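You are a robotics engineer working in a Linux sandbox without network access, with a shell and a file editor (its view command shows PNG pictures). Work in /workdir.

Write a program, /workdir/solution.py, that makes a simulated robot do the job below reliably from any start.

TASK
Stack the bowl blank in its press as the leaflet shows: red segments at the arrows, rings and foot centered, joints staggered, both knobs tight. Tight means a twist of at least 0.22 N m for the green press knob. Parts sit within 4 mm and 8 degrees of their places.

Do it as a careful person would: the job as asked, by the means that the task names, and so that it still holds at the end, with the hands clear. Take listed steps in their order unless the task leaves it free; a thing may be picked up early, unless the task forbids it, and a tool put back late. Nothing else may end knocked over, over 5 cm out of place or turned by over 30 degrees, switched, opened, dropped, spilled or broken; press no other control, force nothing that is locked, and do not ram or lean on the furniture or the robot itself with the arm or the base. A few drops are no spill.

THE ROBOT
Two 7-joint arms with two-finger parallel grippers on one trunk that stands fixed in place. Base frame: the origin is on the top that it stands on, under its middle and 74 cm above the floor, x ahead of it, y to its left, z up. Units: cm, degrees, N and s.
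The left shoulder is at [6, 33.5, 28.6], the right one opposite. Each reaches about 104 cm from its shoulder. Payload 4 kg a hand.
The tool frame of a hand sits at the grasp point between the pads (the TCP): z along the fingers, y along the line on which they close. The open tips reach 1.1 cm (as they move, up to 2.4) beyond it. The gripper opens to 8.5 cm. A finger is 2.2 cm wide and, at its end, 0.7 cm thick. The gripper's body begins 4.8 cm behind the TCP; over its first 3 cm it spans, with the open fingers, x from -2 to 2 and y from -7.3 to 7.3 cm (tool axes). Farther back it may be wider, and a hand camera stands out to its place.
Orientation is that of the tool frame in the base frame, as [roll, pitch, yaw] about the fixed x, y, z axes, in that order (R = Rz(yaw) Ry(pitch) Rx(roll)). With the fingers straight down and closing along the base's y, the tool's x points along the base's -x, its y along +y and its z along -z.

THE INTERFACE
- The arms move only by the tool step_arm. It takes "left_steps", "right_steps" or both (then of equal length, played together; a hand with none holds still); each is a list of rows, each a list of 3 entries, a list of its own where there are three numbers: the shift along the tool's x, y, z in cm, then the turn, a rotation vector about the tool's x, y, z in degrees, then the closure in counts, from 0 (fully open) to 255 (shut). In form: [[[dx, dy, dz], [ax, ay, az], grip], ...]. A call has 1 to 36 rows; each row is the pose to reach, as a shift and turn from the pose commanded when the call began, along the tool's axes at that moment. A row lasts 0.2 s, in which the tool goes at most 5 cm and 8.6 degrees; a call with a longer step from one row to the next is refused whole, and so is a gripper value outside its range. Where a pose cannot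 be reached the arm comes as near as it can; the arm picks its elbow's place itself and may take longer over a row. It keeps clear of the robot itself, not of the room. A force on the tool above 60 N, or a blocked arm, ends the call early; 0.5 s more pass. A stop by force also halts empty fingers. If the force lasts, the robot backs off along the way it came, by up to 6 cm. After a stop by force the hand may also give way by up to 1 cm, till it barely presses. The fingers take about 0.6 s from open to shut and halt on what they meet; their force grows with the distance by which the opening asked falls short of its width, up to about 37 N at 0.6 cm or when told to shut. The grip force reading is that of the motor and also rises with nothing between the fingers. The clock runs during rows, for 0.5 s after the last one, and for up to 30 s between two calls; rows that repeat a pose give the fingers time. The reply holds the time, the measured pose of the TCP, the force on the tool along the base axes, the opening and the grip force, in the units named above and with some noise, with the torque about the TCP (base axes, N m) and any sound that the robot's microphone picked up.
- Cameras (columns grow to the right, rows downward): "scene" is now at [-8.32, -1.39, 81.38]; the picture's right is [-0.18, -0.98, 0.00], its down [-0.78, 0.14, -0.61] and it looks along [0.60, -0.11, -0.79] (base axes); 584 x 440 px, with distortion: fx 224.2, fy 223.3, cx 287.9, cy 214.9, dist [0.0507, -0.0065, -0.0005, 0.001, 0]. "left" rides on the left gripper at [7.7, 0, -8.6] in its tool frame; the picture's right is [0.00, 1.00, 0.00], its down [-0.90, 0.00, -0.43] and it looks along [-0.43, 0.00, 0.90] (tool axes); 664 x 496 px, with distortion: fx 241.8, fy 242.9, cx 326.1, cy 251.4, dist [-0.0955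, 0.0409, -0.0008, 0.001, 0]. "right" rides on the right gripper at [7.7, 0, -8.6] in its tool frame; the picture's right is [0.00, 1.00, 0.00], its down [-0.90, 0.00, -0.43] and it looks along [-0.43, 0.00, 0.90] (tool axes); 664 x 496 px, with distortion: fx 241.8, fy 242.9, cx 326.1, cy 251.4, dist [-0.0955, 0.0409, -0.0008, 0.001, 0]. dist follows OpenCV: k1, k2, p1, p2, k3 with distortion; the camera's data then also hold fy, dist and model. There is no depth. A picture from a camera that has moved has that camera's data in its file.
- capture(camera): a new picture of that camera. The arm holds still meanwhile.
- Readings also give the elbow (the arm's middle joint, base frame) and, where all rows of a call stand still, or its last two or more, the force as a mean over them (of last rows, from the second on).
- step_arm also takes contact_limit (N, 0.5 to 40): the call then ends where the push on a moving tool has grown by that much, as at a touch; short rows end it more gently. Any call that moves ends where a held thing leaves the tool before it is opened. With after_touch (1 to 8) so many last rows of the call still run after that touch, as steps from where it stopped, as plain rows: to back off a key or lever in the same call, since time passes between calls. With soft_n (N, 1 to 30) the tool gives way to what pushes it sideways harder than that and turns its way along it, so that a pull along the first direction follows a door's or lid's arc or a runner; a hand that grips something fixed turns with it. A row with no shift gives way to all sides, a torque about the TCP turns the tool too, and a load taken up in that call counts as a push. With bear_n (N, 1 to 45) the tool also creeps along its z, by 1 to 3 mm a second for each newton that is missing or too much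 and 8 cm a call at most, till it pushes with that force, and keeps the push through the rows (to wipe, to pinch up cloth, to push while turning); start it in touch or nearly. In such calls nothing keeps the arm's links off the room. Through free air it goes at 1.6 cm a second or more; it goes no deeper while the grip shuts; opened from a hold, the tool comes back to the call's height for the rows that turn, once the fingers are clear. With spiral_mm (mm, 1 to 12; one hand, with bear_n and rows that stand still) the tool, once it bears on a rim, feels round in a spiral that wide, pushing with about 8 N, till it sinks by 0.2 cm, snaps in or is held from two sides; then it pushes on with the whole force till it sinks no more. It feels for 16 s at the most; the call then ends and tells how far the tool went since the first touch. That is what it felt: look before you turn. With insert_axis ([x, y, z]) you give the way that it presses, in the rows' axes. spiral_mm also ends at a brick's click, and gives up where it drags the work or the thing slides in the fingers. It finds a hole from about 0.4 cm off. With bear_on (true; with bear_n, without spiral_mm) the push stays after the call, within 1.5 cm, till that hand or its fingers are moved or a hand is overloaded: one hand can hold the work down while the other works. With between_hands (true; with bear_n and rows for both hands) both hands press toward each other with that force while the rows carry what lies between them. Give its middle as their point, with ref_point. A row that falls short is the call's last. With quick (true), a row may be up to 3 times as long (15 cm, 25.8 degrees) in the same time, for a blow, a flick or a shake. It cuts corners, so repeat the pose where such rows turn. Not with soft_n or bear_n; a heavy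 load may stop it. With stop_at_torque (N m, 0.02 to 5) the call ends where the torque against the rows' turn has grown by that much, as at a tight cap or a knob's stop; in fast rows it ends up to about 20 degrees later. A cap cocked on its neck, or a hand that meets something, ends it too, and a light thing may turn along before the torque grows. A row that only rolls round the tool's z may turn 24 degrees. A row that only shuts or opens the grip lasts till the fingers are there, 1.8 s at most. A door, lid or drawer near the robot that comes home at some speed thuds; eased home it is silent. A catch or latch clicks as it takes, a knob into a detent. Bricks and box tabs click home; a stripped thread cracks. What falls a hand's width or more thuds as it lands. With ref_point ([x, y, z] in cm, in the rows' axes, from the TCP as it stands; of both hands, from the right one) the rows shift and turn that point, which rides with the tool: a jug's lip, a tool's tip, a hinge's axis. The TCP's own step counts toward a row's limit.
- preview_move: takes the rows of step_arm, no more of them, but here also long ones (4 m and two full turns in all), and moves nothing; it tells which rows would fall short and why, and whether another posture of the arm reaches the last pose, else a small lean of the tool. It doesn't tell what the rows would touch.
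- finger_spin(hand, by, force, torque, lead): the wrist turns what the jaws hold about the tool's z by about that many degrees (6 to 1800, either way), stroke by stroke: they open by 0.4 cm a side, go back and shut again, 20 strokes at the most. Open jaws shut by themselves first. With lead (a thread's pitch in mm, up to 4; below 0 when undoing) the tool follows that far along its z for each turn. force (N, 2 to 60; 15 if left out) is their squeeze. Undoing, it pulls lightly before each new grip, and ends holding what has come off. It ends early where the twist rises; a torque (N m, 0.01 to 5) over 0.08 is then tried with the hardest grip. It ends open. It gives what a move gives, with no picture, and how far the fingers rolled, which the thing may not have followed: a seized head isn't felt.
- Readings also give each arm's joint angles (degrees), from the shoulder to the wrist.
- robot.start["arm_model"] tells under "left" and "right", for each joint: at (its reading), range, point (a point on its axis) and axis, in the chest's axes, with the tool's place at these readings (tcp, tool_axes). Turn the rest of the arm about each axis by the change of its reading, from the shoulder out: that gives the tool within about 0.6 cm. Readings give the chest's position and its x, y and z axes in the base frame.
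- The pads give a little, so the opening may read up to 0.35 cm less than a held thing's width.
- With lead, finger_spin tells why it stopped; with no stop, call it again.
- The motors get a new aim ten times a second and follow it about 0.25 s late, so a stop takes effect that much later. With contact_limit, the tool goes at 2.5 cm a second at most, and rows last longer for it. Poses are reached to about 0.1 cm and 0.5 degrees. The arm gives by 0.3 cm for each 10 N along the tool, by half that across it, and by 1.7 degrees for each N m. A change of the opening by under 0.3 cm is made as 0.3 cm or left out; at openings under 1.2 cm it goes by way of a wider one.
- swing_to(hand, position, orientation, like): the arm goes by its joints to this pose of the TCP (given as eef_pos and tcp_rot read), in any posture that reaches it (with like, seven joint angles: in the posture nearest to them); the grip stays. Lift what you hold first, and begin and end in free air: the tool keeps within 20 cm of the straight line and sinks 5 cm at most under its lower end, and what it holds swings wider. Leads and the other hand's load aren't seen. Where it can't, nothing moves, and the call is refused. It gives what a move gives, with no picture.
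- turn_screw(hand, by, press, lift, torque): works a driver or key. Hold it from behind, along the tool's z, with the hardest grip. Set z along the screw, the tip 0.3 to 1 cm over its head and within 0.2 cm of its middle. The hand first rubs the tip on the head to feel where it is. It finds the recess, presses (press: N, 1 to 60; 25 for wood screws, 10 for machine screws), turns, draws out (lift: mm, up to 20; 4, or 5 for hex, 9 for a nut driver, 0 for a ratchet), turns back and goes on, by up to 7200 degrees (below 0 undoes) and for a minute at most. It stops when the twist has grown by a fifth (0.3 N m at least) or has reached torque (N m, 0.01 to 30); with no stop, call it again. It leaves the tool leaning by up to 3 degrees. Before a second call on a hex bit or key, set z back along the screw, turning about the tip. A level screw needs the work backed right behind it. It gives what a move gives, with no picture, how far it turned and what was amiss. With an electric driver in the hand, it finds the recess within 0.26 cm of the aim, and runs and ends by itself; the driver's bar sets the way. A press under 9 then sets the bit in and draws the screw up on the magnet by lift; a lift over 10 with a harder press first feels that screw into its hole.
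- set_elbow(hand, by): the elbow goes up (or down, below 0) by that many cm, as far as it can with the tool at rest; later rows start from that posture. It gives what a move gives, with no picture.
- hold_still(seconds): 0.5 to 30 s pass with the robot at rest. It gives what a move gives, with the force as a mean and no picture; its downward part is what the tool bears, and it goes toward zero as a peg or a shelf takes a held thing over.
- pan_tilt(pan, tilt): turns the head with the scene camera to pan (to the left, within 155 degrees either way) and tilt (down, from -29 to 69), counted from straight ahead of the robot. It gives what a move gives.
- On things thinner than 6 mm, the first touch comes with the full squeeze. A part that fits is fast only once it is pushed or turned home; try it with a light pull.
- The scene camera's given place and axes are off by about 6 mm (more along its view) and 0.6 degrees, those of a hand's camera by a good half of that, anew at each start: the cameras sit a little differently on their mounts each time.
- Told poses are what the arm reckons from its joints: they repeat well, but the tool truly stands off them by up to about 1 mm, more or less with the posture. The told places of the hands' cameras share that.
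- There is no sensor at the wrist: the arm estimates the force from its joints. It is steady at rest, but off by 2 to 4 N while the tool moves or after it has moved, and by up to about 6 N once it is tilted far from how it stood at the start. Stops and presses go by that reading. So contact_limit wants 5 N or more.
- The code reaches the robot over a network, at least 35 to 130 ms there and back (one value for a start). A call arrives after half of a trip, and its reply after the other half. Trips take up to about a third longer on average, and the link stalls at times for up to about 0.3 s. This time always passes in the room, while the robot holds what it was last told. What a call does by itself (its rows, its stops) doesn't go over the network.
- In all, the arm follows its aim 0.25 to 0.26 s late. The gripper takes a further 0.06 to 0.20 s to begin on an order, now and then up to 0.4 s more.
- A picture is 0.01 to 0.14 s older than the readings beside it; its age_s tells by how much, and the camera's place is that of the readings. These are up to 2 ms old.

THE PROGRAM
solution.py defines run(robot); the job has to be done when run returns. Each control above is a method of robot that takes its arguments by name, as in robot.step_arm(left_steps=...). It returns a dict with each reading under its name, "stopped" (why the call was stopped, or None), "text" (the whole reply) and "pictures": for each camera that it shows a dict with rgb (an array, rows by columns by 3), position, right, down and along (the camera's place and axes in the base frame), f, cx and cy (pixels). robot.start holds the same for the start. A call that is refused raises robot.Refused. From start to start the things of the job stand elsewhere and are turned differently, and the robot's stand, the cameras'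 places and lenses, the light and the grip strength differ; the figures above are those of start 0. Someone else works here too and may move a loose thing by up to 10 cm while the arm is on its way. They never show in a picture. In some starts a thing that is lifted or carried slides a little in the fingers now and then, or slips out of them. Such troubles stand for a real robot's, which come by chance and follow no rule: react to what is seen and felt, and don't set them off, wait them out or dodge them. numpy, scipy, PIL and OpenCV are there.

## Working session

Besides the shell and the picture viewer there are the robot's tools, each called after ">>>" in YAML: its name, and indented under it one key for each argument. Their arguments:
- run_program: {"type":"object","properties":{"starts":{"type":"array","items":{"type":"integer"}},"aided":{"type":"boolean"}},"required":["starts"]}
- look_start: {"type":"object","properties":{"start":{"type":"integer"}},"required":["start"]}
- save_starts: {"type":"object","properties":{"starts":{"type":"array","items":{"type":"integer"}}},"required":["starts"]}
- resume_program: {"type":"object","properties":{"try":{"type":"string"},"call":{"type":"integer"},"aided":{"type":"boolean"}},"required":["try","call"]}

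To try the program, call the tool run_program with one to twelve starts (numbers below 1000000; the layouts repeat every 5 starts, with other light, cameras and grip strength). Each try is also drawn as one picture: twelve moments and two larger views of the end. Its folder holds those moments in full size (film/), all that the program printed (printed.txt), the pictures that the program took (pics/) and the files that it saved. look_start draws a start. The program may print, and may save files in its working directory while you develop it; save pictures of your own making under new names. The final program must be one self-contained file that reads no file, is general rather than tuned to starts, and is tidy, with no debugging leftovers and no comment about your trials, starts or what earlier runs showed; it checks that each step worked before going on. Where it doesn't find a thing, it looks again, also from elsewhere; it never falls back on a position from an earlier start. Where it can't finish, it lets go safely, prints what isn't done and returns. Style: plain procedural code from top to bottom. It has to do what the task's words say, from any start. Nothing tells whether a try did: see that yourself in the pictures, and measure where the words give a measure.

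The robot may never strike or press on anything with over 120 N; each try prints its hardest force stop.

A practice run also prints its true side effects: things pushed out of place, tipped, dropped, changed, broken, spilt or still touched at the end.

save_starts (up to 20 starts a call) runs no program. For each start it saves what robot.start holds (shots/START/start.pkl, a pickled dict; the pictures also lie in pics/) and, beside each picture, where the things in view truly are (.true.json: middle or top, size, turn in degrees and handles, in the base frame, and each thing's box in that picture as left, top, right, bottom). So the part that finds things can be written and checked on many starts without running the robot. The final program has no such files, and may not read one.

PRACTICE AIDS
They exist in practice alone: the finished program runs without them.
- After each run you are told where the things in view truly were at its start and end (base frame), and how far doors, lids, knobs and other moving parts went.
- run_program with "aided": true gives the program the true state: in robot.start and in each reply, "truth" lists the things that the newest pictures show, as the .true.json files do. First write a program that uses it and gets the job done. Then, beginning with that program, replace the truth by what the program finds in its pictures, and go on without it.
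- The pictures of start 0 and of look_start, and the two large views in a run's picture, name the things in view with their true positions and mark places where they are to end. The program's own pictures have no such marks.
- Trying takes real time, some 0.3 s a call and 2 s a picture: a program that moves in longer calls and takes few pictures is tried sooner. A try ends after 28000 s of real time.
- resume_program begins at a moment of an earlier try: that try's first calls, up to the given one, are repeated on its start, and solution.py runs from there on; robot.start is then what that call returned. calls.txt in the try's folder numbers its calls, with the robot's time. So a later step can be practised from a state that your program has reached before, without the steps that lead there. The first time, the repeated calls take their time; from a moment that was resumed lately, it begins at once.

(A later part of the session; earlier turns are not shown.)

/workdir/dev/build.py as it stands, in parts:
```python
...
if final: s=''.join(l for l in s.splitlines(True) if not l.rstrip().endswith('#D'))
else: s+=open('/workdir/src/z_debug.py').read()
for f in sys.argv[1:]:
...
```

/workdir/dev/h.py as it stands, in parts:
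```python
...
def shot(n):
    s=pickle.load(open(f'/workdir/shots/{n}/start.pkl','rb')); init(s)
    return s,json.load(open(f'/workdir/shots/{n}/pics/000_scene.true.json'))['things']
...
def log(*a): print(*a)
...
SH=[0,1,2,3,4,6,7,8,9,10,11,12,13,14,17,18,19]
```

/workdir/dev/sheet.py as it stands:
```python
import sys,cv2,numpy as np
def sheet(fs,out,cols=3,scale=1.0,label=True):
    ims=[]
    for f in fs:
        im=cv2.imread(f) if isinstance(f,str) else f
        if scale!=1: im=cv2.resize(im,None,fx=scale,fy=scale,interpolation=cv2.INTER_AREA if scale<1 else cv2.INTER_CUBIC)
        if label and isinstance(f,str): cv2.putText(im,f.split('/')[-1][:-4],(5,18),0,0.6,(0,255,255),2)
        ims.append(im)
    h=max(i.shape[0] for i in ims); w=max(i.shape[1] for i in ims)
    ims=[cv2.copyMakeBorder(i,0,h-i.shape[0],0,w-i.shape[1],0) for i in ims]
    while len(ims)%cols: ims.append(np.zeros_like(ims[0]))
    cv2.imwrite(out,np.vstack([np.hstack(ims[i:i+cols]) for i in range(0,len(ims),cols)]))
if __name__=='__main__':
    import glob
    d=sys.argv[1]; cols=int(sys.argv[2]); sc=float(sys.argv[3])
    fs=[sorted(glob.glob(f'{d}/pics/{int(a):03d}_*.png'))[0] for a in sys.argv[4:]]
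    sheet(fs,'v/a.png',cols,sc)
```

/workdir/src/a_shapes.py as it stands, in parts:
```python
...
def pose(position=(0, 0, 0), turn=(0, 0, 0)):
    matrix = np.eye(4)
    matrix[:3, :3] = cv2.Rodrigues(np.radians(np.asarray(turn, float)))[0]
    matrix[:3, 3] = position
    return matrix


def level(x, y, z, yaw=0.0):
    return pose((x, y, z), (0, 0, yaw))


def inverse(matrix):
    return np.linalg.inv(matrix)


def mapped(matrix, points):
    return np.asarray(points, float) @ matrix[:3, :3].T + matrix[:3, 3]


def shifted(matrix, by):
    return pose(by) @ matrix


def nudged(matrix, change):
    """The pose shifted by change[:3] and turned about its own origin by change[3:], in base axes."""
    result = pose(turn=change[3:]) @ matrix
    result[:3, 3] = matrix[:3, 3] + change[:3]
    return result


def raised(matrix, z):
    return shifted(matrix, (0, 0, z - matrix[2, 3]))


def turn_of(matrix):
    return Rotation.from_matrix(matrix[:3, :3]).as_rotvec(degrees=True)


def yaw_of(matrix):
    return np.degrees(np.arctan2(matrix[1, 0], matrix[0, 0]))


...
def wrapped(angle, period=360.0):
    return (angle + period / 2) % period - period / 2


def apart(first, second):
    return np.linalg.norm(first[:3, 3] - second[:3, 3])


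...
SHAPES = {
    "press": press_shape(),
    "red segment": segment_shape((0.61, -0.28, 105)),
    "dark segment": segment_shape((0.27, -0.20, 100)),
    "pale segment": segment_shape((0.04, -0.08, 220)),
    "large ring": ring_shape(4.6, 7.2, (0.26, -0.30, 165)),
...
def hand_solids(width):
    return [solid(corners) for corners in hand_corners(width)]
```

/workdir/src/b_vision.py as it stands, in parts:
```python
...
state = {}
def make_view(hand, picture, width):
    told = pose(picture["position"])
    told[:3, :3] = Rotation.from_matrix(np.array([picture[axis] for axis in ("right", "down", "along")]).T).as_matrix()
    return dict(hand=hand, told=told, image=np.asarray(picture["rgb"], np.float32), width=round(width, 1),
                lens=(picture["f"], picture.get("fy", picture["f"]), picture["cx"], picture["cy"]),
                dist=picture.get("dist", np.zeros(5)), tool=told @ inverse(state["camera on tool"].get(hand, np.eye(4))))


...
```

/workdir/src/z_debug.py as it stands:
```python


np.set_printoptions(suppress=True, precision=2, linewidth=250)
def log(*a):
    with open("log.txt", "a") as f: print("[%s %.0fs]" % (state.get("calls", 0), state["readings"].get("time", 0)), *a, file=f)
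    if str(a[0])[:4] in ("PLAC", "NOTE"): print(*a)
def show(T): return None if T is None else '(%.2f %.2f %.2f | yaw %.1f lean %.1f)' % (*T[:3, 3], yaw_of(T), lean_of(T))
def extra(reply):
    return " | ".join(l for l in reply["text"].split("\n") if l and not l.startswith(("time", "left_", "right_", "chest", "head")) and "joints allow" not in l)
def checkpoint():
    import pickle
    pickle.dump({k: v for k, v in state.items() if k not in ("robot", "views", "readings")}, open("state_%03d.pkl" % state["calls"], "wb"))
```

```bash
cd /workdir; cp -r src src_016; cat > src/c_motion.py <<'E'


# ---------------------------------------------------------------- knowing the arms

HANDS = ("right", "left")
UPPER_ARM, FOREARM, WRIST_BACK = 42.0, 31.4, 30.9
TRAVEL_Z, WIDE = 20.0, 8.5
# Ways of doing a thing are weighed by a cost; from this cost on, a way is ruled out.
RULED_OUT = 100


def pointing(position, yaw, tilt=0.0):
    """Fingers down with the camera's side toward yaw; tilt leans the wrist away from the camera."""
    return pose(position, (0, 0, yaw)) @ pose(turn=(0, -tilt, 0)) @ pose(turn=(180, 0, 0))


def heading(tool):
    return np.degrees(np.arctan2(tool[0, 1], -tool[1, 1]))


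def arm_line(hand, tool):
    """From the shoulder to the wrist."""
    return mapped(tool, (0, 0, -WRIST_BACK)) - state["shoulder"][hand]


def bearing(hand, tool):
    line = arm_line(hand, tool)
    return np.degrees(np.arctan2(line[1], line[0]))


def strain(hand, tool):
    """The cost of a pose for this arm, reckoned with the elbow at its highest."""
    line = arm_line(hand, tool)
    length, ahead = np.linalg.norm(line), line[:2] / np.linalg.norm(line[:2])
    rise = np.arcsin(line[2] / length) + np.arccos(np.clip(
        (length ** 2 + UPPER_ARM ** 2 - FOREARM ** 2) / (2 * length * UPPER_ARM), -1, 1))
    elbow = UPPER_ARM * np.r_[np.cos(rise) * ahead, np.sin(rise)]
    wrist_bend = np.degrees(np.arccos(np.clip((line - elbow) @ tool[:3, 2] / FOREARM, -1, 1)))
    roll = abs(wrapped(heading(tool) - bearing(hand, tool)))
    bulges = mapped(tool, [(9, 0, -11), (0, 0, -15), (0, 0, -WRIST_BACK)])[:, :2]
    to_arm = min(np.linalg.norm(bulges - shoulder[:2], axis=1).min() for shoulder in state["shoulder"].values())
    return (RULED_OUT * (not 25.3 < length < 71.5 or wrist_bend > 114) + 0.4 * max(0, 33 - length, length - 63)
            + 0.2 * max(0, np.degrees(rise) - 80) + 0.15 * max(0, wrist_bend - 95, 20 - wrist_bend)
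            + 0.06 * max(0, roll - 135) + 0.5 * max(0, 19 - to_arm))


def crowding(tool, width, things):
    """The cost of a pose of the hand among the things; it is ruled out where the hand would touch one."""
    points = np.vstack([mapped(place, np.vstack([SHAPES[kind]["edges"][:, :3], SHAPES[kind]["face"],
                                                 SHAPES[kind].get("spikes", np.zeros((0, 3)))]))
                        for kind, place in things])
    points = mapped(inverse(tool), points)
    points = np.vstack([points[np.linalg.norm(points, axis=1) < 20], (50, 50, 50)])
    gaps = [(points @ planes[:, :3].T + planes[:, 3]).max(1).min() for planes in hand_solids(round(width, 1))]
    return RULED_OUT * (min(gaps[:2]) < 0.1 or min(gaps[2:]) < 0.25) + 4 * max(0, 1.3 - min(gaps[2:]))


def posture(hand, joints):
    """The arm at these joint angles: its tool, the height of its elbow, and how the tool moves with each joint."""
    model, link, points, axes = state["arm"][hand], state["chest"], [], []
    for point, axis, change in zip(model["point"], model["axis"], joints - model["at"]):
        points.append(mapped(link, point))
        axes.append(link[:3, :3] @ axis)
        link = link @ pose(point, axis * change) @ pose(-point)
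    tool = link @ pose(model["tcp"])
    tool[:3, :3] = tool[:3, :3] @ model["tool_axes"].T
    rates = np.vstack([np.radians(np.cross(axes, tool[:3, 3] - points)).T, np.transpose(axes)])
    return dict(joints=joints, tool=tool, elbow=points[3][2], rates=rates)


def rehearse(hand, arm, poses):
    """The postures along the poses. Like the robot, it turns the joints as little as it can."""
    path = [arm]
    for tool in poses:
        step = np.linalg.lstsq(path[-1]["rates"], difference(tool, path[-1]["tool"]), rcond=None)[0]
        path.append(posture(hand, path[-1]["joints"] + step))
    return path[1:]


def with_high_elbow(hand, arm):
    """The posture with the same pose of the tool and the elbow nearly at its highest."""
    tool = arm["tool"]
    for _ in range(30):
        idle = 5 * np.linalg.svd(arm["rates"])[2][-1]
        higher = max((posture(hand, arm["joints"] + step) for step in (idle, -idle)), key=lambda a: a["elbow"])
        if higher["elbow"] < arm["elbow"] + 0.12:
            break
        arm = rehearse(hand, higher, [tool])[0]
    return arm


def discomfort(hand, arm):
    """The cost of a posture: joints near their ends, a twisted arm, an elbow low over the bench."""
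    low, high = state["arm"][hand]["range"].T
    margins = np.minimum(arm["joints"] - low, high - arm["joints"])
    return (RULED_OUT * (margins.min() < 1 or arm["elbow"] < 40) + 0.15 * np.maximum(0, 20 - margins).sum()
            + 0.0003 * (arm["joints"][[2, 4]] ** 2).sum() + 0.4 * max(0, 50 - arm["elbow"]))


def between(start, goal, turn=None, stride=4.0, swing=8.4):
    """Poses along the straight way, turning by turn about the vertical (the short way if left out)."""
    turn = wrapped(heading(goal) - heading(start)) if turn is None else turn
    rest = turn_of(inverse(start) @ level(0, 0, 0, -turn) @ goal)
    count = int(np.ceil(max(apart(start, goal) / stride, (abs(turn) + np.linalg.norm(rest)) / swing, 1)))
    poses = []
    for share in np.arange(1, count + 1) / count:
        poses.append(level(0, 0, 0, share * turn) @ start @ pose(turn=share * rest))
        poses[-1][:3, 3] = start[:3, 3] + share * (goal[:3, 3] - start[:3, 3])
    return poses


def route(hand, start, goal, turn, **pace):
    """Up, across and down, turning where the arm is freest."""
    if abs(turn) < 5 and np.linalg.norm((start - goal)[:2, 3]) < 1:
        return between(start, goal, **pace)
    first, last = (raised(tool, max(TRAVEL_Z, tool[2, 3])) for tool in (start, goal))
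    way = np.linspace(first[:3, 3], last[:3, 3], 9)
    spot = min(way, key=lambda point: abs(np.linalg.norm(point[:2] - state["shoulder"][hand][:2]) - 47))
    before, after = shifted(first, spot - way[0]), shifted(last, spot - way[-1])
    legs = ((start, first, 0), (first, before, 0), (before, after, turn), (after, last, 0), (last, goal, 0))
    return [tool for leg in legs if leg[2] or not np.allclose(*leg[:2]) for tool in between(*leg, **pace)]


def easiest_route(hand, arm, start, goal, beyond):
    """Of the ways to the goal and on beyond it, turning either way round and lifting the elbow or not, the easiest."""
    short, options = wrapped(heading(goal) - heading(start)), []
    for turn in (short, short - np.copysign(360, short)):
        poses = route(hand, start, goal, turn)
        whole = poses + between(goal, beyond)
        plain = rehearse(hand, arm, whole)
        least_roll = int(np.argmin([abs(passed["joints"][6]) for passed in plain[:len(poses)]]))
        for pause in (None, least_roll + 1, len(poses)):
            path = plain
            if pause:
                lifted = with_high_elbow(hand, plain[pause - 1])
                path = plain[:pause] + [lifted] + rehearse(hand, lifted, whole[pause:])
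            costs = [discomfort(hand, passed) for passed in path]
            options.append(dict(cost=max(costs) + costs[-1] + 0.002 * abs(turn) + 0.4 * bool(pause),
                                turn=turn, poses=poses, pause=pause, end=path[-1]))
    return min(options, key=lambda option: option["cost"])


# ---------------------------------------------------------------- moving

def call(control, **arguments):
    reply = getattr(state["robot"], control)(**arguments)
    state["readings"].update(reply)
    state["calls"] = state.get("calls", 0) + 1  #D
    return reply


def reading(hand, name):
    return np.array(state["readings"][f"{hand}_{name}"], float)


def measured(hand):
    tool = pose(reading(hand, "eef_pos"))
    tool[:3, :3] = Rotation.from_euler("xyz", reading(hand, "tcp_rot"), degrees=True).as_matrix()
    return tool


def posture_now(hand):
    return posture(hand, reading(hand, "joint angles"))


def look(hand):
    """A new view, placed so that it agrees with the reading of the tool."""
    view = make_view(hand, call("capture", camera=hand)["pictures"][hand], float(reading(hand, "width")))
    offset = reading(hand, "eef_pos") - view["tool"][:3, 3]
    view["told"], view["tool"] = shifted(view["told"], offset), shifted(view["tool"], offset)
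    state["views"] = state["views"][-9:] + [view]
    log("look", hand, view["width"])  #D
    keep_view(view)  #D
    return view


def rows_for(hand, poses):
    origin, counts = inverse(state["aim"][hand]), int(np.clip(round((8.48 - state["opening"][hand]) * 30), 0, 255))
    rows = [[(origin @ tool)[:3, 3].tolist(), turn_of(origin @ tool).tolist(), counts] for tool in poses]
    return {f"{hand}_steps": rows}


def forget_aim(hand):
    state["aim"][hand], state["aim readings"][hand] = measured(hand), 1


def follow(hand, poses, touching=False, **options):
    """Runs the poses and keeps track of the pose last commanded. Tells whether the hand got there."""
    for first in range(0, len(poses), 36):
        reply = call("step_arm", **rows_for(hand, poses[first:first + 36]), **options)
        aim = poses[first:first + 36][-1]
        error = difference(measured(hand), aim)
        log("  move", hand[0], aim[:3, 3], "h%.0f" % heading(aim), "err", error, "F", reading(hand, "contact_force"), "w", reading(hand, "width"), "j", reading(hand, "joint angles").round(), "el", reading(hand, "elbow")[2], options or "", extra(reply))  #D
        if reply["stopped"] or not touching and (np.linalg.norm(error[:3]) > 0.4 or np.linalg.norm(error[3:]) > 2):
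            forget_aim(hand)
            return False
        if not touching:
            state["aim readings"][hand] = min(state["aim readings"][hand] + 1, 8)
            aim = nudged(aim, error / state["aim readings"][hand])
        state["aim"][hand] = aim
    return True


def move(hand, goal, stride=4.0, **options):
    return follow(hand, between(state["aim"][hand], goal, stride=stride), **options)


def set_opening(hand, width):
    state["opening"][hand] = width
    follow(hand, [state["aim"][hand]], touching=True)


def lift_elbow(hand, least=0.5):
    """Lifts the elbow, clear of what stands on the bench, if it has sunk by so much."""
    arm = posture_now(hand)
    sag = with_high_elbow(hand, arm)["elbow"] - arm["elbow"]
    if sag > least:
        reply = call("set_elbow", hand=hand, by=float(sag))
        log("  elbow", hand, "%.1f" % sag, reading(hand, "joint angles").round(), "meant", with_high_elbow(hand, arm)["joints"].round(), extra(reply))  #D
        state["aim readings"][hand] = 1


def travel(hand, goal, beyond=None):
    """Goes to the goal by way of free air, so that the arm can go on to the pose beyond. Tells whether it got there."""
    for _ in range(3):
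        way = easiest_route(hand, posture_now(hand), state["aim"][hand], goal, goal if beyond is None else beyond)
        poses, pause = way["poses"], way["pause"] or 0
        log("  travel", hand, "cost %.1f turn %.0f" % (way["cost"], way["turn"]), way["pause"], len(poses), way["end"]["joints"].round())  #D
        if follow(hand, poses[:pause]):
            if pause:
                lift_elbow(hand)
            if follow(hand, poses[pause:]):
                return True
        log("NOTE travel short", hand, "cost %.1f" % way["cost"], extra(state["readings"])[:200])  #D
        if state["readings"]["stopped"]:
            break
    return False


def reach_costs(hand, goals):
    """The costs of going to these poses one after the other."""
    arm, start, ways = posture_now(hand), state["aim"][hand], []
    for goal in goals:
        ways.append(easiest_route(hand, arm, start, raised(goal, max(TRAVEL_Z, goal[2, 3])), goal))
        arm, start = ways[-1]["end"], goal
    costs = [way["cost"] for way in ways]
    if max(costs) < RULED_OUT:
        poses = route(hand, state["aim"][hand], goals[0], ways[0]["turn"], stride=100, swing=90)
        text = call("preview_move", **rows_for(hand, poses))["text"]
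        if "fall short" in text: log("  preview", text[:200])  #D
        costs[0] += RULED_OUT * ("would meet" in text)
    return costs


def park(hand):
    """Takes the hand out to its own side and, there, unwinds the arm's joints."""
    if hand in state["parked"]:
        return
    shoulder = state["shoulder"][hand]
    outward = np.sign(shoulder[1])
    spot = pointing((shoulder[0] + 45, shoulder[1] + 12 * outward, 34), 15 * outward)
    if not travel(hand, spot) or np.abs(reading(hand, "joint angles")[[0, 2, 4]]).max() > 45:
        move(hand, raised(state["aim"][hand], spot[2, 3]))
        try:
            call("swing_to", hand=hand, position=spot[:3, 3].tolist(), like=[0, 20, 0, 80, 0, 80, 0],
                 orientation=Rotation.from_matrix(spot[:3, :3]).as_euler("xyz", degrees=True).tolist())
            log("NOTE swing", hand, reading(hand, "joint angles"), extra(state["readings"]))  #D
        except state["robot"].Refused as refusal:
            print(f"The {hand} arm stays as it is: {refusal}")
        forget_aim(hand)
    state["parked"].add(hand)


def make_room(hand):
    """Sends the other hand out of the way."""
    park(HANDS[1 - HANDS.index(hand)])
    state["parked"].discard(hand)
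E
python3 - <<'E'
import re
p='/workdir/src/a_shapes.py'; s=open(p).read()
s=s.replace('''def yaw_of(matrix):''','''def difference(matrix, other):
    """The change that nudges the other pose into this one."""
    return np.r_[matrix[:3, 3] - other[:3, 3], turn_of(matrix @ inverse(other))]


def yaw_of(matrix):''')
open(p,'w').write(s)
p='/workdir/src/z_debug.py'; s=open(p).read()
s+='''def keep_view(view):
    import pickle
    with open("views.pkl", "ab") as f: pickle.dump(dict({k: v for k, v in view.items() if k != "image"}, call=state["calls"], mount=state["mount"][view["hand"]], tint=state["tint"][view["hand"]], press=state.get("press"), stack=list(state["stack"]), held={h: dict(v) for h, v in state["held"].items()}, loose=[(p["kind"], p["pose"]) for p in state["loose"]]), f)
'''
open(p,'w').write(s)
E
cd dev; cat > a2.py <<'E'
from h import *
for n in SH:
    s,t=shot(n); print(n,np.round(s['chest position'],1), np.round(s['left_eef_pos']), np.round(s['right_eef_pos']), np.round(s['left_joint angles']),np.round(s['right_joint angles']))
print(t[0]); print([x['name'] for x in t]); print(s['chest axes'])
E
python3 a2.py
```

```text
0 [-0.  -0.  28.6] [44. 13. 33.] [ 50. -34.  24.] [ -1.  21. -40.  83.  13.  82. 140.] [-23.  24. -32.  92.  14.  68. 168.]
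1 [ 0.   0.  28.6] [45.  8. 35.] [ 50. -34.  24.] [ 21.  23. -19.  71.   7.  88. 141.] [-36.  31. -55.  91.  26.  72. 156.]
2 [ 0.   0.  28.6] [37.  7. 33.] [ 50. -34.  24.] [ 27.  14. -16.  86.   4.  80. 136.] [-31.  28. -45.  91.  20.  70. 162.]
3 [-0.   0.  28.6] [46.  7. 25.] [ 50. -34.  25.] [ 19.  27. -22.  84.  10.  70. 138.] [  43.   34.   72.   94.  -33.   77. -147.]
4 [-0.  -0.  28.6] [54.  8. 31.] [ 49. -31.  29.] [ 14.  35. -28.  60.  16.  88. 142.] [-39.  33. -68.  87.  31.  81. 149.]
6 [ 0.  -0.  28.6] [45.  8. 31.] [ 50. -34.  24.] [ 20.  23. -20.  78.   8.  81. 141.] [  37.   28.   57.   94.  -24.   72. -155.]
7 [-0.   0.  28.6] [54.  9. 32.] [ 50. -34.  24.] [ 13.  34. -29.  60.  16.  89. 142.] [  30.   25.   45.   94.  -18.   69. -161.]
8 [-0.  -0.  28.6] [54.  9. 25.] [ 50. -34.  25.] [ 11.  36. -30.  70.  17.  78. 140.] [-44.  43. -79.  90.  42.  82. 142.]
9 [ 0.   0.  28.6] [53. 10. 27.] [ 46. -28.  34.] [ 10.  35. -30.  70.  17.  80. 142.] [-39.  29. -75.  83.  28.  89. 146.]
10 [-0.  -0.  28.6] [54.  8. 35.] [ 50. -34.  24.] [ 18.  34. -21.  53.  12.  94. 145.] [-44.  46. -82.  91.  46.  84. 139.]
11 [ 0.   0.  28.6] [36. 10. 35.] [ 50. -34.  24.] [ 21.  11. -20.  88.   4.  82. 139.] [  45.   36.   76.   94.  -36.   78. -144.]
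12 [-0.   0.  28.6] [45.  7. 35.] [ 50. -34.  24.] [ 22.  23. -18.  71.   7.  88. 141.] [  30.   25.   45.   94.  -18.   69. -161.]
13 [ 0.  -0.  28.6] [37.  7. 35.] [ 50. -34.  24.] [ 28.  13. -14.  84.   3.  83. 137.] [  30.   25.   45.   94.  -18.   69. -161.]
14 [ 0.  -0.  28.6] [44. 13. 34.] [ 42. -34.  30.] [  4.  20. -34.  80.  11.  84. 142.] [-56.  40. -96.  97.  40.  88. 137.]
17 [ 0.   0.  28.6] [45. 11. 30.] [ 50. -34.  24.] [  4.  23. -38.  84.  14.  78. 138.] [-44.  54. -93.  91.  54.  92. 131.]
18 [-0.  -0.  28.6] [54.  9. 29.] [ 50. -34.  24.] [ 12.  35. -29.  65.  16.  83. 142.] [  26.   24.   39.   94.  -16.   69. -164.]
19 [-0.  -0.  28.6] [44. 14. 29.] [ 48. -25.  31.] [ -0.  22. -39.  88.  14.  75. 139.] [-31.  30. -68.  84.  28.  84. 143.]
{'name': 'bowl press', 'centre': [42.7, 3.6, 7.1], 'size': [27.0, 20.0, 14.1], 'yaw': 43.0, 'tilt': 0, 'foot_top_z': [0.0, 14.1], 'box': [239, 170, 316, 241]}
['bowl press', 'red segment', 'pale segment', 'dark segment', 'pale segment', 'red segment', 'pale segment', 'dark segment', 'pale segment', 'red segment', 'pale segment', 'dark segment', 'pale segment', 'large glued ring', 'small glued ring', 'bowl foot']
[[1.0, 0.0002, 0.0], [-0.0002, 1.0, 0.0], [0.0, 0.0, 1.0]]
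```

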